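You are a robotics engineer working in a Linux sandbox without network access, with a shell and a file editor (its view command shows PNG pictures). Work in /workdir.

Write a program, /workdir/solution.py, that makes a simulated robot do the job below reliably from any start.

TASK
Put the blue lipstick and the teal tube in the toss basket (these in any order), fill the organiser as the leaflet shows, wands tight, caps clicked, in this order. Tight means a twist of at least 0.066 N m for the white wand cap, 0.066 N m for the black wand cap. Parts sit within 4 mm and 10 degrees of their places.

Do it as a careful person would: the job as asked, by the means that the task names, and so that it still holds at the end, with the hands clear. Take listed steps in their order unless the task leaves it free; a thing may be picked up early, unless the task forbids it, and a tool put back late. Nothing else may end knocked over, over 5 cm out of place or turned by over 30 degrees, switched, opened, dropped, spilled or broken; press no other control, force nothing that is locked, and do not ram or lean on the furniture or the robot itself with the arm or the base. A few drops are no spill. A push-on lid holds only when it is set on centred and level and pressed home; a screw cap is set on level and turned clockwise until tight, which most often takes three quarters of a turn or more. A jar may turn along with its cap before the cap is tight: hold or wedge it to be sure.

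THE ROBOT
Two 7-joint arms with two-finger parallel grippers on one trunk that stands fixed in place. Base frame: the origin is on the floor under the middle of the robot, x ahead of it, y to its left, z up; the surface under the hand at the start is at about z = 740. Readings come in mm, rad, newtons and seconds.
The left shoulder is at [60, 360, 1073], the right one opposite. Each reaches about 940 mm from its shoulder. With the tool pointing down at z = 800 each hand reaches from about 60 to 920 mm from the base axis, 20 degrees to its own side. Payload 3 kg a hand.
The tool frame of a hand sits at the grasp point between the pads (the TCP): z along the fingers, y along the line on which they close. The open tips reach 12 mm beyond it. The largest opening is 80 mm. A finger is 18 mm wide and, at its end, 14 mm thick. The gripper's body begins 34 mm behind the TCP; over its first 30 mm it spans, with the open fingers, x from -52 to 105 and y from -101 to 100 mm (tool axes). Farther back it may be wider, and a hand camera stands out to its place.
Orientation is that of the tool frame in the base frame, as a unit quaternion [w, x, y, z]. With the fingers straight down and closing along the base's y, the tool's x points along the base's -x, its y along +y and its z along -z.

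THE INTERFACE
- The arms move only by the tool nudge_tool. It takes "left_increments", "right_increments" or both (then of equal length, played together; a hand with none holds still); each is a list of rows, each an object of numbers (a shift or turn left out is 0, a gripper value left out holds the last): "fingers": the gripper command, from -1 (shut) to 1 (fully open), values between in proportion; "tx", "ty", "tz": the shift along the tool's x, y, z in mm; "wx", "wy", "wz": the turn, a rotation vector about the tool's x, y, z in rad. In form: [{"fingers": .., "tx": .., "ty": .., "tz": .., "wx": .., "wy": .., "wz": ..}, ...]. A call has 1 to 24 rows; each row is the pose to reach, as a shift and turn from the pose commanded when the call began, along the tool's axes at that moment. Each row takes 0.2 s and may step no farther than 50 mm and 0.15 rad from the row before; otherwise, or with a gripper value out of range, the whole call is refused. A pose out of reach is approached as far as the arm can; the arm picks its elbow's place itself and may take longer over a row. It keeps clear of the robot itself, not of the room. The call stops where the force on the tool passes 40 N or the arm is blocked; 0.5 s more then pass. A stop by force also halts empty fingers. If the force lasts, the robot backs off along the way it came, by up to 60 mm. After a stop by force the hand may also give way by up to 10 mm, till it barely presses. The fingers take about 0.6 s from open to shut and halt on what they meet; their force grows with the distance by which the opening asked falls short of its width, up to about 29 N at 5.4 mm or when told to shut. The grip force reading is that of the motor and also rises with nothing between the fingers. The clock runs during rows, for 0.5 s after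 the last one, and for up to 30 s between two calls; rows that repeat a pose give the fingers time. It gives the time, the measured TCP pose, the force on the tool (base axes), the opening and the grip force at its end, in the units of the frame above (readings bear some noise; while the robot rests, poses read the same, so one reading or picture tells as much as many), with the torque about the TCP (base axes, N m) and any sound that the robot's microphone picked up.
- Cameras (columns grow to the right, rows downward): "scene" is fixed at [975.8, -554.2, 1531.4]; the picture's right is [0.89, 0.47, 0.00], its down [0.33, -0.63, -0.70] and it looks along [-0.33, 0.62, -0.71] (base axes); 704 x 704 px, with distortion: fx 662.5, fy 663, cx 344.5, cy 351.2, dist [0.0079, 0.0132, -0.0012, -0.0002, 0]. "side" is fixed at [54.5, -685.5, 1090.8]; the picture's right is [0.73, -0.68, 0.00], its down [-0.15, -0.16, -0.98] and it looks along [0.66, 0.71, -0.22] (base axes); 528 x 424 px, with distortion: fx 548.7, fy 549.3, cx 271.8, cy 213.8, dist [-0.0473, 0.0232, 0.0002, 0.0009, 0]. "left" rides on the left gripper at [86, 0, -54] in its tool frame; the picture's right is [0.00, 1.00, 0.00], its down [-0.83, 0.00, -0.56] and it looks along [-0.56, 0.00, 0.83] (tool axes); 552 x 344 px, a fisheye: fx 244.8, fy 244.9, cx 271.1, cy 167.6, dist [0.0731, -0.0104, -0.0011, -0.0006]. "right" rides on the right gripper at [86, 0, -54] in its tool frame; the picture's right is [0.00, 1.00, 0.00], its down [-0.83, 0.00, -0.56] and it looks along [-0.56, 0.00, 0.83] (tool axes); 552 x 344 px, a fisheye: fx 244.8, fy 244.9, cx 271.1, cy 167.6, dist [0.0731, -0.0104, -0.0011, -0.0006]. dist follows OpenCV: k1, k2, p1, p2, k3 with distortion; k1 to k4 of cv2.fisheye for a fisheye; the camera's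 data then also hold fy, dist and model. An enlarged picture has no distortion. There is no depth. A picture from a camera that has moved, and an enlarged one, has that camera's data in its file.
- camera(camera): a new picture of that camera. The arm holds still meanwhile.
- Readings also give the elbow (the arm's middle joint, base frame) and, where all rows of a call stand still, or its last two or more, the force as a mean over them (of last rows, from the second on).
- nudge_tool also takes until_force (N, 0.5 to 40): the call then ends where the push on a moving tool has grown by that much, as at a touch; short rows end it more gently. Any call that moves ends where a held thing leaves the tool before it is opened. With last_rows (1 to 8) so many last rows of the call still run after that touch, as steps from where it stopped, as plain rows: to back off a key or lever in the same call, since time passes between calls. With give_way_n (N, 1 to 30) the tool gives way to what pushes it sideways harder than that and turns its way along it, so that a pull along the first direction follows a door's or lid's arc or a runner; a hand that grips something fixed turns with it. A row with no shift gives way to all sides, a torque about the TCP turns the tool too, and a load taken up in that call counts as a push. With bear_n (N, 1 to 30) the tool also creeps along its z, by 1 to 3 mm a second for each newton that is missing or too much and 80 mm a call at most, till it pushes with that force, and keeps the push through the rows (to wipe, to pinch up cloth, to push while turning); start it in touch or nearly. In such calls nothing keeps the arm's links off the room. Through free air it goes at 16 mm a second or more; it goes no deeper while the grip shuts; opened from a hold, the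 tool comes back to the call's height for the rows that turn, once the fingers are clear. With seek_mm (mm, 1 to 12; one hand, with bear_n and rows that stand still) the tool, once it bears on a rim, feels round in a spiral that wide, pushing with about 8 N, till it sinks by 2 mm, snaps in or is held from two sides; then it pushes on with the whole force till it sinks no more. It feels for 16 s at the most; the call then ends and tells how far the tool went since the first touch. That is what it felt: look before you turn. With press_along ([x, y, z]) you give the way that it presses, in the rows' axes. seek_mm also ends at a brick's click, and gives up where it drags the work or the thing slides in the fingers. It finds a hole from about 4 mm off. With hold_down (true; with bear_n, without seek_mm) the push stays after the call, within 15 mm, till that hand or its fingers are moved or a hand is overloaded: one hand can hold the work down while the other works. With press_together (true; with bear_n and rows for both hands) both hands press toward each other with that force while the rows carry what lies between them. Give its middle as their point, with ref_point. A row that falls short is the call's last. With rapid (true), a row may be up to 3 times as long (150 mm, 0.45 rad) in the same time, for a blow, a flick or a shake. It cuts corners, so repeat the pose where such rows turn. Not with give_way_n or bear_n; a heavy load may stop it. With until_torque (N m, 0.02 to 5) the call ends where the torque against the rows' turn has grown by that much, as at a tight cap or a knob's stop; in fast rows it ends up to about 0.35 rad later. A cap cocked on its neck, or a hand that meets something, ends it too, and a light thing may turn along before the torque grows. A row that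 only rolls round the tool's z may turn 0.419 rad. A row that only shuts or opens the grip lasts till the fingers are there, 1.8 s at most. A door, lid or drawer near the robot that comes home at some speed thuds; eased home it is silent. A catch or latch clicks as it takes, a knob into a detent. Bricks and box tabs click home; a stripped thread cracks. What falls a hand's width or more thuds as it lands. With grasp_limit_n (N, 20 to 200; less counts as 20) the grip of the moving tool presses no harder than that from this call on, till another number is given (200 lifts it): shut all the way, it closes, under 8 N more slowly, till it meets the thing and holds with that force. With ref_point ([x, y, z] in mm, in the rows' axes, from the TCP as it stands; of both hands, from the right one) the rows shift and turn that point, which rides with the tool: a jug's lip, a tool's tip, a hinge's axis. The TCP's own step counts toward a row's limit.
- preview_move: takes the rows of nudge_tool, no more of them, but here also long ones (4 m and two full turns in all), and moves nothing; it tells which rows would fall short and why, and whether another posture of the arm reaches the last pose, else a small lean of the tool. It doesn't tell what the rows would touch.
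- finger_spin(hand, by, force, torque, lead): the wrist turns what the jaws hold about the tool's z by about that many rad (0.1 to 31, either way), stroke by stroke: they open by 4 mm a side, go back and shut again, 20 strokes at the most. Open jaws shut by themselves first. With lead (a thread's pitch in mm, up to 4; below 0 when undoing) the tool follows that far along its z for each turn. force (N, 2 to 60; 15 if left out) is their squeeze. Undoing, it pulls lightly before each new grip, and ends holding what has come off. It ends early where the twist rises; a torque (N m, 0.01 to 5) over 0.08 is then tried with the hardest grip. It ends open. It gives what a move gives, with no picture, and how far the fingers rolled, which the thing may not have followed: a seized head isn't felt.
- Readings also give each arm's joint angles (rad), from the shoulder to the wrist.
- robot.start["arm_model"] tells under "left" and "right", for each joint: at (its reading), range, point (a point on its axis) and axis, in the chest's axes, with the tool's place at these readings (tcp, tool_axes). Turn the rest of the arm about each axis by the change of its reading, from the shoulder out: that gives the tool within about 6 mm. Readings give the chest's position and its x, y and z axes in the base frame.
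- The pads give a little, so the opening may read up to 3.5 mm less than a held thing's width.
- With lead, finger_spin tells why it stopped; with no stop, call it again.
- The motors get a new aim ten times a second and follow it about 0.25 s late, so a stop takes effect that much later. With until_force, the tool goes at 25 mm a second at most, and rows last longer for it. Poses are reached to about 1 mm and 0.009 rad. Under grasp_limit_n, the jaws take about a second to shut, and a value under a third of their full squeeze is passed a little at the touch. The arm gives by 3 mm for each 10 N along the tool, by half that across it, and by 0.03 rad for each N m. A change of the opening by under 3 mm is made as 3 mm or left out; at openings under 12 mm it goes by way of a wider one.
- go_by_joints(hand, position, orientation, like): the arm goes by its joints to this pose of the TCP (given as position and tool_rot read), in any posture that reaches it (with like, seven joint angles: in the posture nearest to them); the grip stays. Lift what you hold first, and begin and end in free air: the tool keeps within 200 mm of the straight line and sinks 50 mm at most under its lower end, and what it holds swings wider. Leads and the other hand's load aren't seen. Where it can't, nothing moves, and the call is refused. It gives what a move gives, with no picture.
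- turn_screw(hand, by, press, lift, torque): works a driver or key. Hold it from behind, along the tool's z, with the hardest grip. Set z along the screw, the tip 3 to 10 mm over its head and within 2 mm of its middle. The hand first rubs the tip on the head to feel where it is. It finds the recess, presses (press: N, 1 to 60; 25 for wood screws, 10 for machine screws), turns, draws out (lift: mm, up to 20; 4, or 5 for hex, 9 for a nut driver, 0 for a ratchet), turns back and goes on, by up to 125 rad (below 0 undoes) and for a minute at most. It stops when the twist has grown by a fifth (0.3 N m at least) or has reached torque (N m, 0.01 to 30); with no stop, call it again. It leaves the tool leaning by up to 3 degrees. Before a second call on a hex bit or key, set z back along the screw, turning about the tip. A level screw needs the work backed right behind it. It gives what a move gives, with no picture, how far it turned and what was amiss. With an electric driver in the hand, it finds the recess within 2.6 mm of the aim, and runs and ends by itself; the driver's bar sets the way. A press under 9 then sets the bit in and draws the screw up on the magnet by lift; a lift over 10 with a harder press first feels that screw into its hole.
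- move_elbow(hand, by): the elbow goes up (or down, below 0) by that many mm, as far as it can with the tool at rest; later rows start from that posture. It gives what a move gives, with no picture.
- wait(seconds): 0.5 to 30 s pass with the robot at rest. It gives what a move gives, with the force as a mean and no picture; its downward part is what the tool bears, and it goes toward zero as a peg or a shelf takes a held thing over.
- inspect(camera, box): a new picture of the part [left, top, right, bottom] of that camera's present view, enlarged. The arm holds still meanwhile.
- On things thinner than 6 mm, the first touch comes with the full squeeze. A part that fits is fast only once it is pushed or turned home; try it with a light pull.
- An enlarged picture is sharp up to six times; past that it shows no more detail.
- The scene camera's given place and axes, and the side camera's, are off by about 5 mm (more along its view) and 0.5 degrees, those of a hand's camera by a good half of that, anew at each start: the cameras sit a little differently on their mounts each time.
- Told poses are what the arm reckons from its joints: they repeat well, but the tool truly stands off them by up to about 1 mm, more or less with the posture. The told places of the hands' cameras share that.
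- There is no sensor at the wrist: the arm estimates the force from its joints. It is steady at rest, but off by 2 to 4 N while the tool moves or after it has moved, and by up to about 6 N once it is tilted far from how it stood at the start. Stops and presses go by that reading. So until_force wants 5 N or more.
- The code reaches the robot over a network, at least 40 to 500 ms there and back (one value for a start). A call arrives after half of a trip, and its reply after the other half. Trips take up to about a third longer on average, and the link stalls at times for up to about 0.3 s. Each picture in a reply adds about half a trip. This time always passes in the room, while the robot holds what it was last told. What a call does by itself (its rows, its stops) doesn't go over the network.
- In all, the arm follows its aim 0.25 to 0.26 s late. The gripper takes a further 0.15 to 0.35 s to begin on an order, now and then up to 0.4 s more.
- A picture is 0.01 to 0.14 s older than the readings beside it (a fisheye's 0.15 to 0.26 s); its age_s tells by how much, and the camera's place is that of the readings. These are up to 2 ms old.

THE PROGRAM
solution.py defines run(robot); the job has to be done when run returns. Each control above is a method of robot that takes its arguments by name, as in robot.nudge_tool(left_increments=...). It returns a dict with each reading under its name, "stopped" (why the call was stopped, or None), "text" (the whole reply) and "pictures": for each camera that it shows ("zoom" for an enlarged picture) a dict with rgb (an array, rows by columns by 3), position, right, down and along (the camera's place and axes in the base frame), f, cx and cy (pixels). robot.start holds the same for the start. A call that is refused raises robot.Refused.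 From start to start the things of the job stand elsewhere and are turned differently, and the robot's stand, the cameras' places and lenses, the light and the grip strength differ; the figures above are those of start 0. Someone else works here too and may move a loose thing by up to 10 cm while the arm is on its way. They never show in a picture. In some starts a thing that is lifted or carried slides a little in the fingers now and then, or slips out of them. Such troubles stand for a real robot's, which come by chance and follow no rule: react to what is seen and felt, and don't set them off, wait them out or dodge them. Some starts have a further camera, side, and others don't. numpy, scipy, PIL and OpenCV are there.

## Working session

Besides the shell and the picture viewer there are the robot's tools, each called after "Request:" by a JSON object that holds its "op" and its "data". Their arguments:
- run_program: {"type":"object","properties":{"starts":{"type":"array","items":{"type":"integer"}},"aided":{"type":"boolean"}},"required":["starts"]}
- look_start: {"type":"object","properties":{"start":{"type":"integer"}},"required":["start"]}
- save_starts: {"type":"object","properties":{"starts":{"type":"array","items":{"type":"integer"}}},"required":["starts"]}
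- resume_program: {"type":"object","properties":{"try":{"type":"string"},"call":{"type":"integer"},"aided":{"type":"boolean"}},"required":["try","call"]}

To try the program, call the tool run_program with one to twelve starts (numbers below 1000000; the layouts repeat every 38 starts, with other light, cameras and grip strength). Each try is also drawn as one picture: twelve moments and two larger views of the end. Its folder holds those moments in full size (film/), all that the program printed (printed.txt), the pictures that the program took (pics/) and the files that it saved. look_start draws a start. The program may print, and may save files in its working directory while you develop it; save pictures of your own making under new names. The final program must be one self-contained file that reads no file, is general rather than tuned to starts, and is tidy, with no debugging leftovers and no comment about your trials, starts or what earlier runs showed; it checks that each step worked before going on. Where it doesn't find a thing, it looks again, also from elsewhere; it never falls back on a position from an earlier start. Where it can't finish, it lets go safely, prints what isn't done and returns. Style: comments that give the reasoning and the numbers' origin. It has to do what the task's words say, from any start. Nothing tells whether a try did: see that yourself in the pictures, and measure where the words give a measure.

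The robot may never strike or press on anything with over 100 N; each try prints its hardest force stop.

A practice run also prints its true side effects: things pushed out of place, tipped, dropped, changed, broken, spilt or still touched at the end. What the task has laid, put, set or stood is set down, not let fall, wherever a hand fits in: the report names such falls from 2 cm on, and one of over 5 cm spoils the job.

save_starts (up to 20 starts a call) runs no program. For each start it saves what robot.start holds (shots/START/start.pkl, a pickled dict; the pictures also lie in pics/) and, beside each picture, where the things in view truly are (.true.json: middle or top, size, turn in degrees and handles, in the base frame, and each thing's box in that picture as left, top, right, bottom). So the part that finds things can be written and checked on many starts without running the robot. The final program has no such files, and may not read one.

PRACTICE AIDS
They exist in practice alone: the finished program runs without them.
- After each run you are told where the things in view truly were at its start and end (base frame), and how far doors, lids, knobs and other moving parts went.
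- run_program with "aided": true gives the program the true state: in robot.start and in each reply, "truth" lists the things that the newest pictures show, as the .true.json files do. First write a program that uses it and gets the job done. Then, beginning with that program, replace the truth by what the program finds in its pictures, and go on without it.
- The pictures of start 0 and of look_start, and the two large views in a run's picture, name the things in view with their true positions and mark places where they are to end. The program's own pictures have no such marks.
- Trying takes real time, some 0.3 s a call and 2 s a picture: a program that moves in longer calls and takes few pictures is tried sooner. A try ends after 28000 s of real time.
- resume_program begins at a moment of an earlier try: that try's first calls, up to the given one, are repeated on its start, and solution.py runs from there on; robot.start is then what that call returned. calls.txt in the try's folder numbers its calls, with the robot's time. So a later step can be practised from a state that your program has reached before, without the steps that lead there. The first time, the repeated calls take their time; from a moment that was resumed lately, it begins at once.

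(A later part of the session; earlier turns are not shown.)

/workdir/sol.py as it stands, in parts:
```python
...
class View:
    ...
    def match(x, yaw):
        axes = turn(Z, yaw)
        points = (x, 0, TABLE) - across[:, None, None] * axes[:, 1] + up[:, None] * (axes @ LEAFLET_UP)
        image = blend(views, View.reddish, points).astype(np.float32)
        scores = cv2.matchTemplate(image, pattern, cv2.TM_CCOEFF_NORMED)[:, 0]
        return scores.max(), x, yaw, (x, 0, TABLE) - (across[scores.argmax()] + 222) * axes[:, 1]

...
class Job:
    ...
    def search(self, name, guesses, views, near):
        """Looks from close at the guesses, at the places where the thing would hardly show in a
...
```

View /workdir/v_227.png

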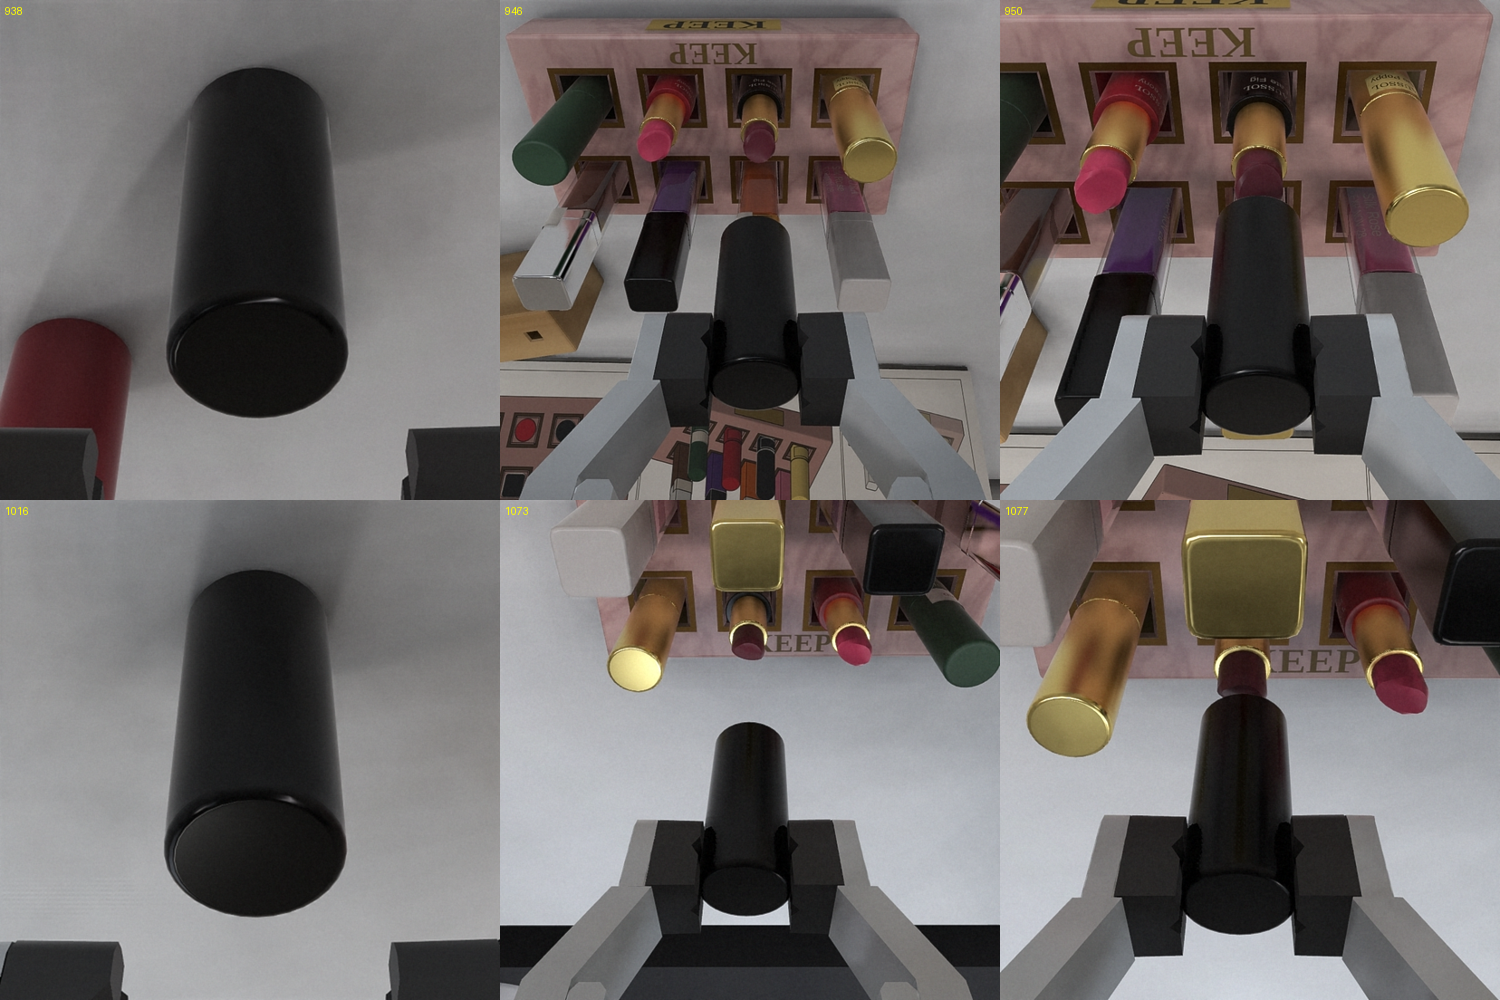

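```bash
cd /workdir && grep -n "^def \|^class " solution.py | sed -n 1,100p; sed -n '/^def fit_resting/,/^def fit_anyhow/p' solution.py
```

```text
28:class Trouble(Exception):
32:class Blocked(Trouble):
36:class Short(Blocked):
40:class Hidden(Trouble):
44:def turn(axis, degrees):
48:def unit(v):
52:def wrap(angle, period=360):
56:def bearing(v):
60:def table_grid(xs, ys, height=0.0):
70:class Part(namedtuple('Part', 'z0 z1 foot head corner rims colour')):
78:class Kind(namedtuple('Kind', 'parts marks grips width period')):
90:def rod(z0, z1, radius, rims, colour):
94:def bar(z0, z1, half, corner, rims, colour):
98:def open_lipstick(case, sleeve, top=68):
104:def lipstick_cap(colour):
108:def open_bottle(colour):
115:def sealed_bottle(colour, cap):
120:def wand(colour, tip):
166:def section(half, corner, count):
177:class Body:
270:def resting(name, place, yaw, lying=False):
281:def hand_boxes(gap):
307:def derived(method):
317:class View:
462:def visible_edges(view, body, others):
471:def edge_rates(view, points, pixels, normals, freedom):
478:def search_edges(views, body, others, freedom, reach):
497:def refine_edges(views, body, others, freedom, windows=(1.2, 0.8, 0.5, 0.4)):
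531:def fit_edges(views, body, others, freedom, reach, turns=(0,)):
538:def fit_held(view, load, others, pivot):
553:def fit_resting(views, body, others, reach, spin=4, head_start=0):
573:def likeness(views, name, feet):
602:def blend(views, image_of, points, doubt=0.03):
612:def nearest(views, point, count=4):
617:def top_pattern(name, u, v):
628:def find_big(views, name, count):
649:def fit_big(views, name, known, contents):
659:def facing_front(views, organiser):
666:def find_leaflet(views):
684:def leaflet_points(foot, axes):
692:def under_leaflet(leaflet, points, margin):
697:def covered(views, grid, leaflet):
703:def find_clutter(views, known, leaflet):
720:def open_places(views, known, leaflet):
729:def find_standing(views, names, feet):
744:def area_in_basket(view, name, basket):
750:def fit_stand(views, stand, others, reach):
758:def find_stand(views, near, known):
780:def wand_in(stand, name):
784:def calibrate(views, organiser):
816:def telling_part(name):
821:def masked(views, bodies, sheet):
827:def colour_spots(views, earlier, name, near):
843:def agreement(views, name, feet, axes, margin):
871:def posed(name, foot, axis, roll=0):
876:def search_pose(views, name, spot):
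900:def settled(body):
910:def flipped(body):
914:def headward(views, body):
936:def fit_anyhow(views, name, spot, guesses, others, sheet):
964:class Pose(namedtuple('Pose', 'position yaw tilt')):
989:def tilt_for(up):
994:def holding(held, foot, yaw, lean=0):
1001:def in_hand(name, grip, tilt, ahead=0.0):
1008:class Arm:
1187:class Goal(namedtuple('Goal', 'base foot yaw entry lean', defaults=[0])):
1206:def cheapest(plans):
1210:def opening(body, pose):
1217:def fouls(held):
1223:def depths(pose, boxes):
1228:def clearances(pose, boxes, points):
1239:class Room:
1633:class Job:
2181:def run(robot):
def fit_resting(views, body, others, reach, spin=4, head_start=0):
    """For a thing that stands or lies at a known height, and may have turned by `spin`. Gloss
    makes false edges, so the place where it is known to be can be given a head start."""
    spin = min(spin, 16 if body.lying else body.kind.period / 2)
    turns = np.linspace(-spin, spin, 2 * math.ceil(spin / (4 if spin < 20 else 9)) + 1)
    freedom = Freedom(np.eye(3), body.middle, (20, 20, 0.001, 0.001, 0.001, 20 if spin else 0.001))
    found = fit_edges(views, body, others, freedom, reach, turns)
    stayed = refine_edges(views, body, others, freedom) if head_start else found
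    return stayed if stayed.quality + head_start > found.quality else found


# ----------------------------------------------------------------------------- finding by colour
AREA = (330, 1030, -520, 700)  # the table as far as the hands reach: x from, to, y from, to
# The leaflet is an A3 sheet leaning back at 60 degrees. Its reddish drawings of the organiser
# cover these rectangles: across from, to (rightward from its middle), up from, to.
DRAWINGS = ((-192, -110, 36, 68), (-90, 43, 30, 84), (58, 196, 34, 108), (-194, -105, 178, 212),
            (-88, -6, 176, 208), (14, 96, 176, 208), (114, 196, 176, 208))
LEAFLET_UP = np.array([0.5, 0, 0.866])


def likeness(views, name, feet):
    """For each of the feet, how much the pictures look as if that thing stood there, 0 to 1: its
    colour bands must be where they belong, and stop at its outline."""
    kind = KINDS[name]
    bands = kind.bands(kind.marks)
    first, last = bands[0], bands[-1]
    total, weight = np.zeros(len(feet)), np.zeros(len(feet))
    for view in views:
        sight = view.eye - (feet + 30 * Z)
        facing = unit(sight * (1, 1, 0))
        aside = np.cross(Z, facing)
        match, shown = 0, np.ones(len(feet), bool)
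        for height, half, colour in bands:
            pixels = view.project(feet + height * Z + half[0] * facing)
            match += np.log(0.04 + view.read(view.colour(colour), pixels))
            shown &= view.read(view.usable, pixels) > 0.99
        match = np.exp(match / len(bands)) - 0.04
        beyond = [(first[2], (first[0] + 10) * Z + side * 15 * aside) for side in (-1, 1)]
        beyond += [(first[2], -8 * Z + 13 * facing), (last[2], (kind.parts[-1].z1 + 8) * Z - 13 * facing)]
        for colour, offset in beyond:
            if colour not in PALE:
                match *= 1 - 0.6 * view.sample(view.colour(colour), feet + offset)
        # A view counts for more when it is near and shows the thing from the side.
        worth = shown * (unit(sight) * facing).sum(1) * (300 / np.linalg.norm(sight, axis=1)) ** 2
        total += worth * match
        weight += worth
    return total / (weight + 0.2)


def blend(views, image_of, points, doubt=0.03):
    """The mean over the views that show each point, the near ones counting for more."""
    total = weight = 0
    for view in views:
        pixels = view.project(points)
        worth = view.read(view.usable, pixels) * (300 / np.linalg.norm(points - view.eye, axis=-1)) ** 3
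        total, weight = total + worth * view.read(image_of(view), pixels), weight + worth
    return total / (weight + doubt)


def nearest(views, point, count=4):
    """The views that show the point from closest."""
    return sorted(views, key=lambda view: (not view.shows(point), np.linalg.norm(view.eye - point)))[:count]


def top_pattern(name, u, v):
    """Where a big thing's top has its colour, and the regions where it must not."""
    half = KINDS[name].parts[0].head
    out = np.maximum(abs(u) - half[0], abs(v) - half[1])
    around = (out > 5) & (out < 14)
    if name == 'organiser':
        cell = np.min([np.maximum(abs(u - x), abs(v - y)) for x, y in CELLS.values()], 0)
        return (out < -1) & (cell > 15), [cell < 11, around]
    return (out < -1) & (out > -12), [around]


def find_big(views, name, count):
    """The `count` best places for the organiser, the basket or the stand, as (score, body),
    by matching its top in the plane at its height."""
    grid = table_grid(np.arange(AREA[0] - 100, AREA[1] + 100, 3.0), np.arange(AREA[2] - 100, AREA[3] + 100, 3.0),
                      KINDS[name].parts[0].z1)
    image = blend(views, lambda view: view.colour(KINDS[name].parts[0].colour), grid).astype(np.float32)
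    offsets = table_grid(*[np.arange(-120, 121, 3.0)] * 2) * (1, 1, 0)
    yaws, scores = np.arange(0, 180, 5), []
    for yaw in yaws:
        inside, outsides = top_pattern(name, *(offsets @ turn(Z, yaw)).transpose(2, 0, 1)[:2])
        pattern = inside / inside.sum() - sum(o / o.sum() for o in outsides) / len(outsides)
        scores.append(cv2.filter2D(image, -1, pattern.astype(np.float32), borderType=cv2.BORDER_CONSTANT))
    best, found = np.max(scores, 0), []
    for _ in range(count):
        at = np.unravel_index(best.argmax(), best.shape)
        yaw = yaws[np.argmax([score[at] for score in scores])]
        found.append((best[at], Body(name, (*grid[at][:2], TABLE), turn(Z, yaw))))
        best[np.linalg.norm(grid - grid[at], axis=-1) < 50] = -1
    return found


def fit_big(views, name, known, contents):
    """The organiser or the basket: the best by its edges of the likely places and the known one.
    The organiser's ends look alike, so it is taken to have turned by less than a quarter."""
    guesses = [body for _, body in find_big(views, name, 3)]
    if known:
        guesses = [known] + [resting(name, body.foot, known.yaw + wrap(body.yaw - known.yaw, 180)) for body in guesses]
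    fits = [fit_resting(nearest(views, body.foot), body, contents, 9) for body in guesses]
    return max(fits, key=lambda fit: fit.quality)


def facing_front(views, organiser):
    """The cells look the same from both sides; the gold word KEEP marks the front."""
    flipped = organiser.moved(rotation=turn(Z, 180), pivot=organiser.point((0, 3, 0)))
    word = np.array([(x, y, 30) for x in range(-18, 19) for y in range(-46, -37)], float)
    return max((organiser, flipped), key=lambda body: blend(views, View.gold, body.point(word)).mean())


def find_leaflet(views):
    """The leaflet as (middle of its foot, axes), by sweeping its plane through the pictures."""
    across, up = np.arange(-AREA[3], -AREA[2], 6.0), np.arange(8, 225, 8.0)
    u, v = np.meshgrid(np.arange(-222, 223, 6.0), up, indexing='ij')
    pattern = sum((u > a) & (u < b) & (v > c) & (v < d) for a, b, c, d in DRAWINGS).astype(np.float32)

    def match(x, yaw):
        axes = turn(Z, yaw)
        points = (x, 0, TABLE) - across[:, None, None] * axes[:, 1] + up[:, None] * (axes @ LEAFLET_UP)
        image = blend(views, View.reddish, points).astype(np.float32)
        scores = cv2.matchTemplate(image, pattern, cv2.TM_CCOEFF_NORMED)[:, 0]
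        return scores.max(), x, yaw, (x, 0, TABLE) - (across[scores.argmax()] + 222) * axes[:, 1]

    _, x, _, _ = max(match(x, 0) for x in range(700, 1080, 10))
    _, _, yaw, foot = max(match(x + dx, yaw) for dx in range(-15, 16, 3) for yaw in range(-4, 5))
    return foot, turn(Z, yaw)


def leaflet_points(foot, axes):
    """Its face and the sides of its easel, set proud by the sweep's error of 4 mm and 2 degrees."""
    face = [u * Y + v * LEAFLET_UP for u in range(-216, 217, 12) for v in range(0, 301, 12)]
    sides = [(0.5 * v, u, h) for u in (-216, 216) for v in range(0, 301, 30) for h in np.arange(0, 0.866 * v, 20)]
    points = np.array(face + sides)
    return foot + (points - (4 + 0.03 * abs(points[:, 1:2])) * X) @ axes.T


def under_leaflet(leaflet, points, margin):
    local = (points - leaflet[0]) @ leaflet[1]
    return (local[..., 0] > -margin) & (abs(local[..., 1]) < 216 + margin)


def covered(views, grid, leaflet):
    """Where on the grid something hides the table: beyond its front edge, and not the leaflet."""
    bare = blend(views, View.bare, grid + 8 * Z) > 0.55
    return ~bare & (np.cumsum(bare, 0) > 3) & ~under_leaflet(leaflet, grid, 5), bare


def find_clutter(views, known, leaflet):
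    """What else stands about, as points on its hull, and the spots where the table is clear.
    Where the table is hidden something stands, no higher than where the pictures see past it."""
    grid = table_grid(np.arange(AREA[0], AREA[1] + 30, 10.0), np.arange(AREA[2], AREA[3] + 100, 10.0))
    taken, bare = covered(views, grid, leaflet)
    taken &= ~under_leaflet(leaflet, grid, 25)
    for body in known:
        taken &= body.distance(grid + 15 * Z) > 25
    taken = cv2.morphologyEx(taken.astype(np.uint8), cv2.MORPH_OPEN, np.ones((2, 2))) > 0
    levels = np.arange(15, 280, 15.0)
    solid = np.zeros(taken.shape + levels.shape, bool)
    solid[taken] = np.cumsum(blend(views, View.bare, grid[taken][:, None] + levels[:, None] * Z) > 0.4, 1) == 0
    core = np.all([np.roll(solid, s, axis) for axis, s in ((0, 1), (0, -1), (1, 1), (1, -1), (2, -1))], 0)
    clear = cv2.erode((bare & ~under_leaflet(leaflet, grid, 0)).astype(np.uint8), np.ones((9, 9)), borderValue=0) > 0
    return (grid[:, :, None] + levels[:, None] * Z)[solid & ~core], grid[clear]


def open_places(views, known, leaflet):
    """Where on the table a small thing could be: not bare, and not taken by a known thing."""
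    feet = table_grid(np.arange(*AREA[:2], 3.0), np.arange(*AREA[2:], 3.0))
    feet = feet[covered(views, feet, leaflet)[0]]
    for body in known:
        feet = feet[body.distance(feet + 12 * Z) > 8]
    return feet


def find_standing(views, names, feet):
    """Gives each name its best place, as {name: (score, body)}. The surest goes first, and no
    two share a place."""
    scores, found = {name: likeness(views, name, feet) for name in names}, {}
    while scores and len(feet):
        name = max(scores, key=lambda n: scores[n].max())
        score = scores.pop(name)
        apart = np.linalg.norm(feet - feet[score.argmax()], axis=1)
        peak = np.maximum(score - 0.7 * score.max(), 0) * (apart < 12) + 1e-9 * (apart == 0)
        found[name] = score.max(), Body(name, peak @ feet / peak.sum())
        for other in scores.values():
            other *= apart > 18
    return found


def area_in_basket(view, name, basket):
    """How many square mm of the basket's floor show the thing's colour."""
    floor = basket.point([(x, y, 12) for x in range(-56, 57, 2) for y in range(-33, 34, 2)])
    return 4 * (view.sample(view.colour(telling_part(name).colour) * view.usable, floor) > 0.3).sum()


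def fit_stand(views, stand, others, reach):
    """Fits the stand by its own edges; the quality also counts the two wands in their holes."""
    wands = [wand_in(stand, name) for name in WANDS]
    fit = fit_resting(views, stand, others + wands, reach)
    caps = [fit_resting(views, wand_in(fit.body, name), [fit.body] + wands, 3) for name in WANDS]
    return fit._replace(quality=math.prod(f.quality for f in caps + [fit]) ** (1 / 3))


def find_stand(views, near, known):
    """The fit of the wand stand. A black cap over wood marks one end, and the wood tells
    which way it runs from there. Other things have these colours too, so places close to the
    point `near` are tried first, and the edges decide."""
    def wood(points):
        return blend(views, lambda view: view.colour('wood'), points)

    feet = table_grid(np.arange(*AREA[:2], 3.0), np.arange(*AREA[2:], 3.0)).reshape(-1, 3)
    score = likeness(views, 'black wand cap', feet + 12 * Z) * wood(feet + 25 * Z)
    score /= 1 + (np.linalg.norm(feet - near, axis=1) / 300) ** 2
    inside = [(x, y, z) for x in (-33, -11, 11, 33) for y in (-12, 12) for z in (15, 45)]
    found = [fit_stand(nearest(views, known.foot), known, [], 4)] if known else []
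    for _ in range(3):
        end = feet[score.argmax()]
        score *= np.linalg.norm(feet - end, axis=1) > 50
        stands = [Body('stand', end + (x, y, 0) - turn(Z, yaw) @ (22.5 * X), turn(Z, yaw))
                  for yaw in range(0, 360, 6) for x in (-6, 0, 6) for y in (-6, 0, 6)]
        stand = stands[wood(np.array([s.point(inside) for s in stands])).mean(1).argmax()]
        found.append(fit_stand(nearest(views, end), stand, [], 9))
    return max(found, key=lambda f: f.quality)


def wand_in(stand, name):
    return Body(name, stand.point(WAND_HOLES[name]), stand.axes)


def calibrate(views, organiser):
    """The mount of one camera from its pictures of the organiser, taken at different yaws: only
    the true mount lets all of them agree on where the organiser is. Returns (mount, organiser)."""
    matches = []
    for view in views:
        loose = Freedom(np.eye(3), organiser.point((0, 0, 30)), (20, 20, 10, 1, 1, 10))
        starts = [fit_edges([view], organiser.moved(lift * Z), [], loose, 16, (-4, 0, 4)) for lift in (-6, 0, 6)]
        fit = refine_edges([view], max(starts, key=lambda f: f.quality).body, [], loose)
        if fit.quality < 0.3:
            raise Trouble('the organiser is not clear in a calibration picture')
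        matches += fit.matches

    def placed(x):
        return organiser.moved((x[6], x[7], 0), turn(Z, x[8]))

    def misses(x):
        result = [x[:3] / 6, x[3:6] / 10]  # the mounts are off by some mm and some mrad
        for view, points, pixels, normals, weights in matches:
            view.remount(x[:6])
            result.append(((view.project(placed(x).point(points)) - pixels) * normals).sum(1) * weights / 0.3)
        return np.concatenate(result)

    solution = least_squares(misses, np.zeros(9), loss='soft_l1')
    if np.percentile(abs(solution.fun[6:]), 80) > 1.5:
        raise Trouble('the calibration pictures disagree about the organiser')
    return solution.x[:6], placed(solution.x)


# ----------------------------------------------------------------------------- finding what has fallen
FLOORS = TABLE, TABLE + CELL_FLOOR, TABLE + 30  # the table, a cell, the organiser's top


def telling_part(name):
    """The longest part that has a colour; of the white wand that is its tip."""
    return max((part for part in KINDS[name].parts if part.colour not in PALE), key=lambda part: part.z1 - part.z0)


def masked(views, bodies, sheet):
    """The views without the leaflet and the known things, save those that a thing can lie in or on."""
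    hulls = [body.skin for body in bodies if body.name not in ('organiser', 'basket')] + [sheet]
    return [view.without(hulls) for view in views]


def colour_spots(views, earlier, name, near):
    """Points in space at which the views agree on the thing's colour, and the earlier ones did
    not, the best first. `near` is where it was lost."""
    grid = np.stack([table_grid(np.arange(*AREA[:2], 4.0), np.arange(*AREA[2:], 4.0), h) for h in range(10, 71, 10)])

    def image(view):
        return cv2.dilate(view.colour(telling_part(name).colour), np.ones((3, 3)))

    score = blend(views, image, grid, doubt=1) - 0.8 * blend(earlier, image, grid, doubt=1)
    score /= 1 + (np.linalg.norm((grid - near)[..., :2], axis=-1) / 300) ** 2
    while score.max() > 0.05:
        spot = grid[np.unravel_index(score.argmax(), score.shape)]
        yield spot
        score[np.linalg.norm((grid - spot)[..., :2], axis=-1) < 40] = 0


def agreement(views, name, feet, axes, margin):
    """For many poses at once: does the thing's colour show `margin` inside its outline and not
    that far outside, and is there a step between the two? What is hidden counts neither way."""
    kind = KINDS[name]
    low, high = kind.parts[0].z0, kind.parts[-1].z1
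    bands = kind.bands(np.linspace(low + 3, high - 3, 8))
    total = 0
    for view in views:
        sight = unit(view.eye - feet - high / 2 * axes)
        slant = (sight * axes).sum(1, keepdims=True)
        facing, along = unit(sight - slant * axes), unit(axes - slant * sight)
        aside = np.cross(axes, facing)
        marks = [(feet + h * axes + side * half.mean() * aside, side * aside, half.mean(), colour)
                 for h, half, colour in bands for side in (-1, 1)]
        for (h, half, colour), side in zip(kind.bands((low, high)), (-1, 1)):
            marks += [(feet + h * axes - side * np.sign(slant) * half.min() * facing, side * along, 9, colour)] * 2
        for points, outward, radius, colour in marks:
            inner, outer = view.project(points - min(margin, radius) * outward), view.project(points + margin * outward)
            a, b = view.read(view.smooth(), inner), view.read(view.smooth(), outer)
            step = np.linalg.norm(a - b, axis=1) / ((a + b).mean(1) / 2 + 0.3)
            match = view.read(view.colour(colour), inner)
            if colour not in PALE:
                match = 2 * match - view.read(view.colour(colour), outer)
            total += view.read(view.usable, inner) * view.read(view.usable, outer) * (
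                (0.3 if colour in PALE else 0.5) * match + step / (step + 0.2) - 0.45)
    return total / (len(views) * len(marks))


def posed(name, foot, axis, roll=0):
    lean = math.degrees(math.acos(np.clip(axis[2], -1, 1)))
    return Body(name, foot, turn(Z, bearing(axis)) @ turn(Y, lean) @ turn(Z, roll))


def search_pose(views, name, spot):
    """Poses for a thing that has its colour at the spot, the best first. Poses are drawn at random,
    most of them level or upright; then ever closer round the best, in several separate groups."""
    part, random, length = telling_part(name), np.random.default_rng(0), KINDS[name].parts[-1].z1
    cube = spot + np.array(list(itertools.product(range(-16, 17, 2), repeat=3)))
    weight = blend(views, lambda view: view.colour(part.colour), cube, doubt=3) ** 3 + 1e-9
    groups, count = 8, 1500
    axes = random.normal(size=(groups, count, 3))
    axes[:4, :, 2], axes[4] = 0, 9 * Z
    axes = unit(axes)
    feet = (random.choice(cube, (groups, count), p=weight / weight.sum())
            - random.uniform(part.z0, part.z1, (groups, count, 1)) * axes)
    for margin in (4, 3, 2.5, 2, 1.5, 1.5):
        score = agreement(views, name, feet.reshape(-1, 3), axes.reshape(-1, 3), margin).reshape(groups, -1)
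        score -= np.minimum(feet, feet + length * axes)[..., 2] < TABLE - 3
        best = np.arange(groups)[:, None], np.argsort(-score)[:, :20]
        found = [(feet[best][i, 0], axes[best][i, 0]) for i in np.argsort(-score.max(1))]
        feet, heads = (np.repeat(ends[best], 20, 1) for ends in (feet, feet + length * axes))
        feet, heads = (ends + random.normal(0, margin / 2, ends.shape) for ends in (feet, heads))
        axes = unit(heads - feet)
        feet = (feet + heads - length * axes) / 2
    return found


def settled(body):
    """The thing as it would be if it stood, or lay, squarely on the nearest floor."""
    if body.lean < 25:
        floor = min(FLOORS, key=lambda z: abs(z - body.foot[2]))
        return resting(body.name, (*body.middle[:2], floor), bearing(body.axes[:, 0]))
    floor = min(FLOORS[::2], key=lambda z: abs(z + GIRTH - body.middle[2]))
    level = resting(body.name, (0, 0, floor), bearing(body.axes[:, 2]), lying=True)
    return level.moved((body.middle - level.middle) * (1, 1, 0))


def flipped(body):
    return body.moved(rotation=turn(body.axes[:, 1], 180), pivot=body.middle)


def headward(views, body):
    """Above zero if a cap or the sealed lipstick, whose outlines are the same either way round,
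    has its ends the right way. A cap's bore is darker than its colour by 1.1 or more, its top by
    0.55 at most. The lipstick's seam and print make the half at its foot the rougher one."""
    total, ring = 0.0, np.c_[section((1, 1), 1, 32), np.zeros(32)]
    for view in views:
        sight = unit(body.local(view.eye) - body.height / 2 * Z)
        if body.name in CAPS:
            end = body.point(np.multiply.outer((2, 4, 6), ring) + body.height * (sight[2] > 0) * Z)
            light = view.sample(view.tones()[0], end)[view.shows(end)] - COLOURS[body.kind.parts[0].colour][0]
            if len(light) > 30 and abs(sight[2]) > 0.2:
                total += sight[2] * np.clip(np.median(light) + 0.85, -0.5, 0.5)
        else:
            side = body.point(9.9 * ring[ring @ unit(sight * (1, 1, 0)) > 0.5, None]
                              + np.outer(np.arange(12, 64.1, 0.5), Z))
            light, shown = view.sample(view.tones()[0], side), view.shows(side)
            rough = (np.minimum(abs(light[:, :-4] + light[:, 4:] - 2 * light[:, 2:-2]), 0.3)
                     * (shown & shown[:, ::-1])[:, 2:-2])
            total += 10 * (rough - rough[:, ::-1])[:, :rough.shape[1] // 2 - 8].mean()
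    return total


def fit_anyhow(views, name, spot, guesses, others, sheet):
```

```bash
cd /workdir && ls runs/*/log.txt | wc -l && grep -h -i "gap" runs/036_start207/log.txt | head -20; sed -n 1,80p src/z_dev.py 2>/dev/null || sed -n 1,80p z_dev.py
```

```text
144
      #2 l 3 rows  f=1.00 [505.2, 357.6, 1087.5] y0 F [0.0, 0.0, 0.0] M -0.01 gap 79.9 J 0.0 -0.0 0.0 0.0 e1399 
      #3 l 1 rows   [505.3, 357.6, 1088.7] y0 F [-0.1, -0.1, 0.5] M -0.02 gap 79.9 J 0.0 -0.0 0.0 0.0 e1399 
      #4 l 3 rows  f=1.00 [505.3, 357.6, 1088.6] y0 F [-0.1, -0.1, 0.5] M -0.03 gap 79.9 J 0.0 -0.0 0.0 0.0 e1399 
      #5 r 14 rows   [329.9, -500.0, 1029.6] y0 F [0.8, 0.9, 0.1] M -0.23 gap 79.9 J -0.1 -0.3 -0.3 -0.3 e1350 
      #6 l 11 rows   [469.4, 130.3, 999.5] y-0 F [0.4, -0.5, 0.1] M 0.16 gap 79.9 J 0.2 0.3 0.1 0.5 e1397 
      #9 l 11 rows   [700.1, 130.2, 1000.7] y-0 F [0.0, -1.1, 0.0] M 0.38 gap 79.9 J 0.2 0.2 -0.1 0.4 e1316 
      #12 l 17 rows   [749.2, 330.7, 999.7] y-90 F [0.7, -1.9, 0.5] M 0.3 gap 79.9 J -0.3 0.4 -0.2 -1.4 e1308 
      #15 l 24 rows   [750.2, 329.2, 999.8] y75 F [-0.9, -1.5, 0.8] M 0.04 gap 79.9 J 0.1 -0.1 0.0 1.3 e1311 
      #16 l 5 rows   [749.7, 330.9, 999.9] y90 F [-0.1, -1.2, 0.8] M 0.3 gap 79.9 J 0.1 -0.1 0.1 1.6 e1310 
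      #19 l 17 rows   [699.9, 439.5, 999.7] y0 F [0.2, 0.1, 1.1] M 0.16 gap 79.9 J -0.2 0.0 -0.0 -0.1 e1339 
      #22 l 11 rows   [469.7, 441.0, 1000.8] y-0 F [-0.3, -1.2, 0.9] M 0.26 gap 79.9 J -0.2 -0.0 0.0 -0.2 e1399 
      #25 r 3 rows  f=1.00 [329.9, -499.8, 1029.7] y0 F [-0.2, 0.8, -0.6] M -0.12 gap 79.9 J -0.1 -0.3 -0.3 -0.3 e1350 
      #26 l 9 rows   [330.4, 499.6, 1030.0] y0 F [-0.6, -0.3, 0.4] M 0.25 gap 79.9 J -0.4 -0.1 -0.1 -0.4 e1358 
      #27 r 12 rows   [469.9, -269.5, 1000.0] y0 F [-0.4, -0.1, -0.6] M -0.06 gap 79.9 J 0.2 0.0 0.0 0.2 e1398 
      #30 r 11 rows   [700.1, -270.6, 1000.0] y0 F [0.2, -0.1, -0.3] M -0.03 gap 79.9 J 0.1 -0.0 0.0 0.1 e1340 
      #33 r 17 rows   [750.1, -150.1, 1000.2] y-90 F [0.0, -0.9, 0.1] M -0.04 gap 79.9 J 0.4 -0.2 0.1 1.8 e1283 
      #36 r 24 rows   [749.6, -149.0, 999.3] y75 F [-0.3, 1.3, 0.1] M -0.06 gap 79.9 J 0.1 0.3 -0.2 -0.9 e1282 
      #37 r 5 rows   [750.1, -150.7, 1000.7] y90 F [1.1, 0.3, 0.8] M -0.06 gap 79.9 J 0.1 0.3 -0.2 -1.2 e1282 
      #40 r 17 rows   [700.1, -29.9, 1000.2] y0 F [0.7, 0.1, 0.7] M -0.03 gap 79.9 J 0.4 0.1 -0.1 0.5 e1286 
      #43 r 11 rows   [470.1, -30.0, 999.3] y-0 F [-0.4, 1.0, -0.8] M -0.03 gap 79.9 J 0.5 0.2 -0.0 0.7 e1387 


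# ============================================================ development tail (not in the final program)
import pickle,time,traceback,os,random
EXTRA=[]
np.set_printoptions(precision=1,suppress=True,linewidth=200)
def log(*a): print(*a,file=open('log.txt','a'))
TN={'gold cap':'gold lipstick cap','black cap':'black lipstick cap','red cap':'red lipstick cap','gold lipstick':'gold satin lipstick','black lipstick':'black satin lipstick','red lipstick':'red satin lipstick','green lipstick':'green satin lipstick','organiser':'marble organiser','basket':'toss basket'}
class Spy:
    def __init__(s,r): s.r=r; s.start=r.start; s.Refused=r.Refused; s.n=0; s.T={t['name']:t for t in r.start.get('truth',[])}; s.clock=0; s.hook=None; s.inh=None; s.drop=None; s.drops=[]; s.rnd=random.Random(int(r.start['left_position'][0]*1000+r.start['pictures']['left']['rgb'].sum()))
    def __getattr__(s,k):
        def call(**a):
            if s.hook: s.hook()
            r=None
            if k=='nudge_tool' and s.drop:
                key=[x for x in a if 'incr' in x][0]; rows=a[key]; arm=s.job.arms[key[0]=='r']
                if arm.held and 'fingers' not in rows[0] and not s.job.seat and arm.load().foot[2]>755:
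                    at=[i for i in range(5,len(rows)-5) if not a.get('until_force') and s.rnd.random()<s.drop(arm.held.name)][:1]
                    if at:
                        i=at[0]; rows=[dict(x) for x in (rows+rows[-1:]*3)[:min(24,i+4)]]; rows[max(0,i-1)]['fingers']=(arm.gap+6)/40-1
                        s.r.nudge_tool(**{key:rows}); r=s.r.nudge_tool(**{key:[{'fingers':-1},{},{}]}); r['stopped']='the held thing left the tool'; s.drops.append(arm.held.name)
                        log('  DROP #%d'%s.n,arm.held.name,'row',i,'of',len(a[key]),'from foot',arm.load().foot,'to hand',r[arm.hand+'_position'])
            r=r or getattr(s.r,k)(**a); s.n+=1; s.clock=r.get('clock',s.clock)
            ex=[l for l in r['text'].split('\n') if l.startswith(('heard','stopped')) or 'short' in l]
            if k=='nudge_tool':
                h='left' if 'left_increments' in a else 'right'; rows=a[h+'_increments']; o={x:y for x,y in a.items() if 'incr' not in x}
                log('      #%d %s %d rows'%(s.n,h[0],len(rows)),o or '','f=%.2f'%rows[0]['fingers'] if 'fingers' in rows[0] else '',r[h+'_position'],'y%.0f'%(bearing(Rotation.from_quat(np.roll(r[h+'_tool_rot'],-1)).as_matrix()[:,1])-90),'F',r[h+'_ft_force'],'M',r[h+'_moment'][2],'gap',r[h+'_finger_gap'],'J %.1f %.1f %.1f %.1f e%d'%(*np.array(r[h+'_joint angles'])[[0,2,4,6]],r[h+'_elbow'][2]),[e[:70] for e in ex] or '')
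            elif k=='go_by_joints': log('  unwind #%d'%s.n,a['hand'],r[a['hand']+'_joint angles'],ex)
            elif ex: log('      #%d'%s.n,k,ex)
            for t in r.get('truth',[]):
                o=s.T.get(t['name']); c=lambda t:np.array(t.get('centre') or t['top'])
                if o and (np.linalg.norm(c(o)-c(t))>3 or abs(o.get('tilt',0)-t.get('tilt',0))>3) and not any(a.held and TN.get(a.held.name,a.held.name)==t['name'] for a in s.job.arms):
                    log('   !! #%d moved'%s.n,t['name'],c(o),'->',c(t),'tilt',t.get('tilt'),'yaw',t['yaw'])
                s.T[t['name']]=t
                for A in s.job.arms:
                    if A.held and TN.get(A.held.name,A.held.name)==t['name'] and A.hand+'_position' in r:
                        R=Rotation.from_quat(np.roll(r[A.hand+'_tool_rot'],-1)).as_matrix(); p=(c(t)-r[A.hand+'_position'])@R
                        if s.inh and s.inh[0]==t['name'] and np.linalg.norm(p-s.inh[1])>2:
                            log('   ~~ #%d slid'%s.n,t['name'],(p-s.inh[1])@A.held.axes,'tilt',t.get('tilt'),'expected %.0f'%np.degrees(np.arccos(np.clip((R@A.held.axes)[2,2],-1,1))),'foot z %.0f'%(r[A.hand+'_position']+R@A.held.foot)[2],'held %.0fs'%(s.clock-s.inh[2])); s.inh=t['name'],p,s.inh[2]
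                        elif not s.inh or s.inh[0]!=t['name']: s.inh=t['name'],p,s.clock
            if not any(A.held for A in s.job.arms): s.inh=None
            return r
        return call
    def vs(s,b):
        t=s.T.get(TN.get(b.name,b.name))
        if not t: return ''
        c=np.array(t.get('centre') or t['top']); m=b.point(b.height/2*Z) if 'centre' in t else b.foot
        s.err=np.abs(m-c).max()
        return 'err %s dyaw %.0f ttilt %s'%(m-c,wrap(b.yaw-t['yaw'],b.kind.period or 1e-9),t.get('tilt'))
_run=run
def run(robot):
    spy=Spy(robot); kept=[]
    def keep(tag,view,bodies,others):
        p=dict(view.picture); p['rgb']=cv2.imencode('.jpg',p['rgb'],[1,97])[1]
        kept.append(dict(tag=tag,n=spy.n,pic=p,tool=view.tool,white=view.white,eye=view.eye,axes=view.axes,bodies=[(b.name,b.foot,b.axes) for b in bodies],others=[(b.name,b.foot,b.axes) for b in others],T=dict(spy.T)))
    def wrap_(cls,name,before=None,after=None):
        f=getattr(cls,name); static=isinstance(cls.__dict__[name],staticmethod)
        def g(*a,**k):
            if before: before(*a,**k)
            r=f(*a,**k)
            if after: after(r,*a,**k)
            return r
        setattr(cls,name,staticmethod(g) if static else g)
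    G=globals(); fe=G['fit_resting']; last=[]
    def fit_edges_(views,body,others,*a,**k):
        f=fe(views,body,others,*a,**k); last.append((body,f)); return f
    G['fit_resting']=fit_edges_
    fh=G['fit_held']
    def fit_held_(view,load,*a):
        f=fh(view,load,*a); last.append((load,f)); return f
    G['fit_held']=fit_held_
    def tried(name):
        f=getattr(Job,name)
        def g(job,*a,**k):
            last.clear(); view=[x for x in a if isinstance(x,View)][0]
            try: return f(job,*a,**k)
            finally:
                for b,x in last: log('    #%d'%spy.n,name,b.name,'q %.2f'%x.quality,'shift',x.body.foot-b.foot,spy.vs(x.body))
                if last: keep(name,view,[last[0][0]]+[x.body for b,x in last],job.room.others())
        setattr(Job,name,g)
```

```bash
cd /workdir && grep -n -A14 "grip\b" runs/036_start207/log.txt | sed -n 30,75p | cut -c1-170
```

```text
76-      #110 l 3 rows {'until_force': 12}  [490.2, -115.5, 856.1] y10 F [0.0, -1.4, 0.7] M 0.18 gap 14.4 J 0.7 0.1 -0.1 1.1 e1295 
77-      #111 l 23 rows {'until_force': 6}  [490.3, -115.1, 795.4] y10 F [0.4, -1.1, 0.6] M 0.18 gap 14.4 J 0.8 0.1 -0.1 1.1 e1266 ['stopped in row 23 (left hand): the fo
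--
87:  grip pink lip cream left [480.2  -3.8 793. ] yaw -66 tilt 0 cost 0.3
88-      #121 l 3 rows  f=-0.27 [333.7, 500.5, 1030.6] y-0 F [0.4, -0.8, 0.9] M 0.09 gap 29.2 J -0.0 -0.5 -0.4 -0.2 e1343 
89-      #122 r 17 rows   [331.2, -498.8, 1032.3] y0 F [0.3, 1.0, -0.2] M 0.13 gap 79.9 J -0.4 -0.1 -0.1 -0.4 e1358 
90-      #123 l 18 rows   [481.0, -3.8, 831.1] y-66 F [0.0, -2.5, 1.0] M 0.14 gap 29.2 J 0.8 -0.1 0.1 -0.5 e1328 
91-    #125 examine pink lip cream q 0.74 shift [0.1 0.4 0. ] err [ 0.3 -0.5 -0. ] dyaw 0 ttilt 0
92-      #126 l 1 rows   [479.9, -3.0, 828.7] y-65 F [-0.1, -2.6, -0.6] M 0.04 gap 29.2 J 0.8 -0.1 0.1 -0.5 e1328 
93-      #127 l 8 rows {'until_force': 8}  [480.7, -3.9, 793.3] y-64 F [0.2, -1.9, 1.0] M 0.15 gap 29.2 J 0.8 -0.1 0.1 -0.5 e1309 
94-      #128 l 3 rows {'grasp_limit_n': 200} f=-1.00 [480.6, -3.9, 793.5] y-64 F [0.2, -2.0, 1.1] M 0.16 gap 18.4 J 0.8 -0.1 0.1 -0.5 e1309 
95-  gripped True 18.4
96-      #130 l 3 rows   [480.7, -3.6, 813.5] y-64 F [1.0, -1.6, 0.8] M 0.33 gap 18.4 J 0.8 -0.1 0.1 -0.5 e1318 
97-  put to organiser [628.7 150.8 750. ] lean 0
98-      #131 l 11 rows   [628.8, 150.5, 918.6] y-90 F [0.4, -0.8, -0.1] M 0.3 gap 18.4 J 0.5 -0.1 0.1 -1.3 e1340 
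99-    #133 examine_load pink lip cream q 0.60 shift [-0.4  0.3  0. ] err [-0.4  0.   0. ] dyaw 0 ttilt 1
100-    #133 examine organiser q 0.90 shift [ 0.   0.1 -0. ] err [ 0.3  0.  -0. ] dyaw 1 ttilt 0
101-      #134 l 3 rows {'until_force': 12}  [628.6, 150.0, 832.0] y-90 F [-0.2, -1.9, 0.7] M 0.06 gap 18.4 J 0.5 -0.1 0.1 -1.3 e1305 
--
120:  grip orange lip cream left [591.1 -77.1 830. ] yaw -99 tilt 0 cost 0.3
121-      #153 l 3 rows  f=-0.28 [329.2, 499.4, 1028.5] y-0 F [0.6, -0.1, 0.1] M 0.2 gap 29.5 J -0.1 -0.4 -0.3 -0.2 e1347 
122-      #154 r 17 rows   [330.6, -500.9, 1030.7] y0 F [0.0, -0.5, 0.5] M 0.0 gap 79.9 J -0.4 -0.1 -0.1 -0.4 e1359 
123-      #155 l 20 rows   [590.7, -76.0, 862.0] y-99 F [-1.0, -1.8, -0.4] M 0.04 gap 29.5 J 0.7 0.0 -0.0 -1.0 e1269 
124-    #157 examine orange lip cream q 0.83 shift [0.1 1.4 0. ] err [ 0.1  0.3 -0. ] dyaw -1 ttilt 0
125-      #158 l 1 rows   [591.8, -76.2, 859.3] y-99 F [0.0, -1.3, -0.1] M 0.08 gap 29.5 J 0.7 0.0 -0.0 -1.0 e1268 
126-      #159 l 6 rows {'until_force': 8}  [591.0, -75.6, 830.2] y-99 F [-0.2, -1.2, 1.3] M 0.24 gap 29.5 J 0.6 0.0 -0.0 -1.0 e1253 
127-      #160 l 3 rows {'grasp_limit_n': 200} f=-1.00 [591.0, -75.8, 830.2] y-99 F [-0.5, -1.6, 1.1] M 0.29 gap 18.7 J 0.6 0.0 -0.0 -1.0 e1253 
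128-  gripped True 18.7
129-      #162 l 3 rows   [590.7, -75.6, 849.8] y-99 F [1.3, -1.6, 1.4] M 0.15 gap 18.7 J 0.6 0.0 -0.0 -1.0 e1263 
130-  put to organiser [628.6 110.7 750. ] lean 0
131-      #163 l 11 rows   [627.3, 111.2, 954.9] y-90 F [-0.1, -1.4, -0.1] M 0.04 gap 18.7 J 0.5 -0.1 0.0 -1.2 e1344 
132-    #165 examine_load orange lip cream q 0.80 shift [ 0.2  0.6 -0.2] err [0.2 0.3 0.5] dyaw -0 ttilt 1
133-    #165 examine organiser q 0.92 shift [ 0.   0.4 -0. ] err [ 0.5  0.2 -0. ] dyaw 1 ttilt 0
134-      #166 l 3 rows {'until_force': 12}  [628.2, 110.8, 869.5] y-90 F [1.3, -1.2, 0.7] M 0.12 gap 18.7 J 0.4 -0.0 0.0 -1.2 e1313 
--
152:  grip purple lip cream left [724.5  16.3 793. ] yaw -135 tilt -10 cost 1.9
153-      #185 l 3 rows  f=-0.27 [724.5, 15.2, 889.9] y-60 F [0.8, -1.1, 0.1] M -0.04 gap 29.5 J 0.5 -0.1 0.1 -0.6 e1224 
154-      #186 l 16 rows   [724.7, 16.0, 830.7] y-135 F [0.1, -1.4, 0.1] M 0.29 gap 29.5 J 0.5 0.0 -0.2 -1.7 e1204 
155-    #189 examine purple lip cream q 0.70 shift [-0.4  0.2  0. ] err [ 0.1  0.5 -0. ] dyaw 1 ttilt 0
156-      #190 l 1 rows   [724.9, 16.9, 828.9] y-134 F [1.3, -1.8, 1.2] M 0.28 gap 29.5 J 0.5 0.0 -0.2 -1.7 e1204 
157-      #191 l 8 rows {'until_force': 8}  [723.8, 16.2, 793.8] y-135 F [0.0, -1.8, 1.7] M 0.12 gap 29.5 J 0.5 0.0 -0.3 -1.7 e1184 
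158-      #192 l 3 rows {'grasp_limit_n': 200} f=-1.00 [723.6, 16.2, 793.5] y-135 F [0.0, -1.8, 1.8] M 0.11 gap 18.7 J 0.5 0.0 -0.3 -1.7 e1184 
159-  gripped True 18.7
160-      #194 l 3 rows   [723.3, 16.2, 813.0] y-135 F [0.5, -1.6, 0.2] M 0.31 gap 18.7 J 0.5 0.0 -0.3 -1.7 e1197 
161-  put to organiser [628.  71. 750.] lean 0
162-      #195 l 12 rows   [627.9, 70.7, 918.7] y-91 F [-1.3, -1.3, -0.1] M 0.13 gap 18.7 J 0.6 -0.1 -0.2 -1.0 e1315 
```

```bash
cd /workdir && cat > t60.py <<'EOF'
import glob,re,collections,numpy as np
G=collections.defaultdict(list)
for f in sorted(glob.glob('runs/*/log.txt')):
    name=None;dy=None;force=None;q=None
    for l in open(f):
        m=re.match(r'  grip (.*?) (left|right)',l)
        if m: name=m[1]; dy=None
        m=re.match(r'    #\d+ examine (.*?) q ([\d.]+).*dyaw (-?\d+)',l)
        if m and m[1]==name: dy=int(m[3]); q=float(m[2])
        m=re.search(r"grasp_limit_n': (\d+)",l)
        if m: force=m[1]
        m=re.match(r'  gripped (\w+) ([\d.]+)',l)
        if m and name: G[name,force].append((float(m[2]),dy,q,f.split('/')[1]))
for k,v in sorted(G.items()):
    g=np.array([x[0] for x in v])
    print(k,len(g),np.percentile(g,[0,2,50,98,100]).round(1))
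    if 'cream' in k[0] or 'wand' in k[0]:
        for x in v:
            if x[0]>19.1 or (x[1] is not None and abs(x[1])>5): print('      ',x)
EOF
python t60.py
```

```text
('black cap', '200') 66 [18.3 18.6 19.1 19.4 19.5]
('black lipstick', '200') 86 [13.3 13.6 14.  15.6 18.9]
('black wand cap', '20') 289 [18.4 18.4 18.6 18.7 18.7]
       (18.6, 10, 0.82, '027_start82')
       (18.6, 11, 0.83, '027_start82')
       (18.6, 11, 0.8, '027_start82')
       (18.6, 11, 0.81, '027_start82')
       (18.5, -15, 0.87, '028_start103')
       (18.5, -15, 0.89, '028_start103')
       (18.5, -14, 0.86, '028_start103')
       (18.5, -11, 0.85, '028_start103')
       (18.5, -10, 0.85, '028_start103')
       (18.5, -7, 0.82, '028_start103')
('black wand cap', '200') 93 [18.1 18.2 18.5 18.7 18.9]
('blue lipstick', '200') 109 [13.4 13.5 14.1 14.4 18.9]
('brown lip cream', '200') 92 [18.2 18.4 18.5 18.8 18.9]
       (18.6, -6, 0.7, '022_start34')
('gold cap', '200') 76 [18.6 18.7 19.1 19.6 19.6]
('gold lipstick', '200') 89 [13.3 13.8 14.1 18.5 22. ]
('green lipstick', '200') 76 [18.5 18.8 19.1 19.4 19.5]
('orange lip cream', '200') 89 [18.3 18.4 18.6 18.8 18.9]
('pink lip cream', '200') 93 [18.  18.1 18.4 21.3 22. ]
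       (18.4, 7, 0.65, '022_start16')
       (22.0, 1, 0.79, '023_start0')
       (18.5, -7, 0.67, '023_start36')
       (20.7, 3, 0.67, '025_start35')
       (18.5, 6, 0.68, '027_start79')
       (21.6, 0, 0.72, '031_start111')
       (21.3, 1, 0.74, '031_start114')
       (18.2, -6, 0.74, '033_start123')
('purple lip cream', '200') 103 [ 6.2  6.5 18.4 20.4 23.2]
       (23.2, 1, 0.82, '022_start34')
       (21.5, 0, 0.8, '023_start36')
       (20.5, 3, 0.79, '027_start85')
('red cap', '200') 62 [18.6 18.6 19.1 19.5 19.6]
('red lipstick', '200') 80 [13.6 13.7 14.1 14.4 18.9]
('teal tube', '20') 126 [ 9.3  9.6 10.1 22.  22.4]
('white wand cap', '20') 314 [18.3 18.4 18.6 18.7 18.8]
('white wand cap', '200') 100 [18.1 18.2 18.5 18.8 19.2]
       (19.2, -1, 0.56, '022_start29')
       (18.9, -7, 0.65, '026_start2')
       (18.7, -23, 0.67, '031_start107')
       (18.8, -39, 0.79, '032_start115')
       (18.6, -24, 0.72, '032_start130')
       (18.7, 41, 0.6, '033_start131')
```

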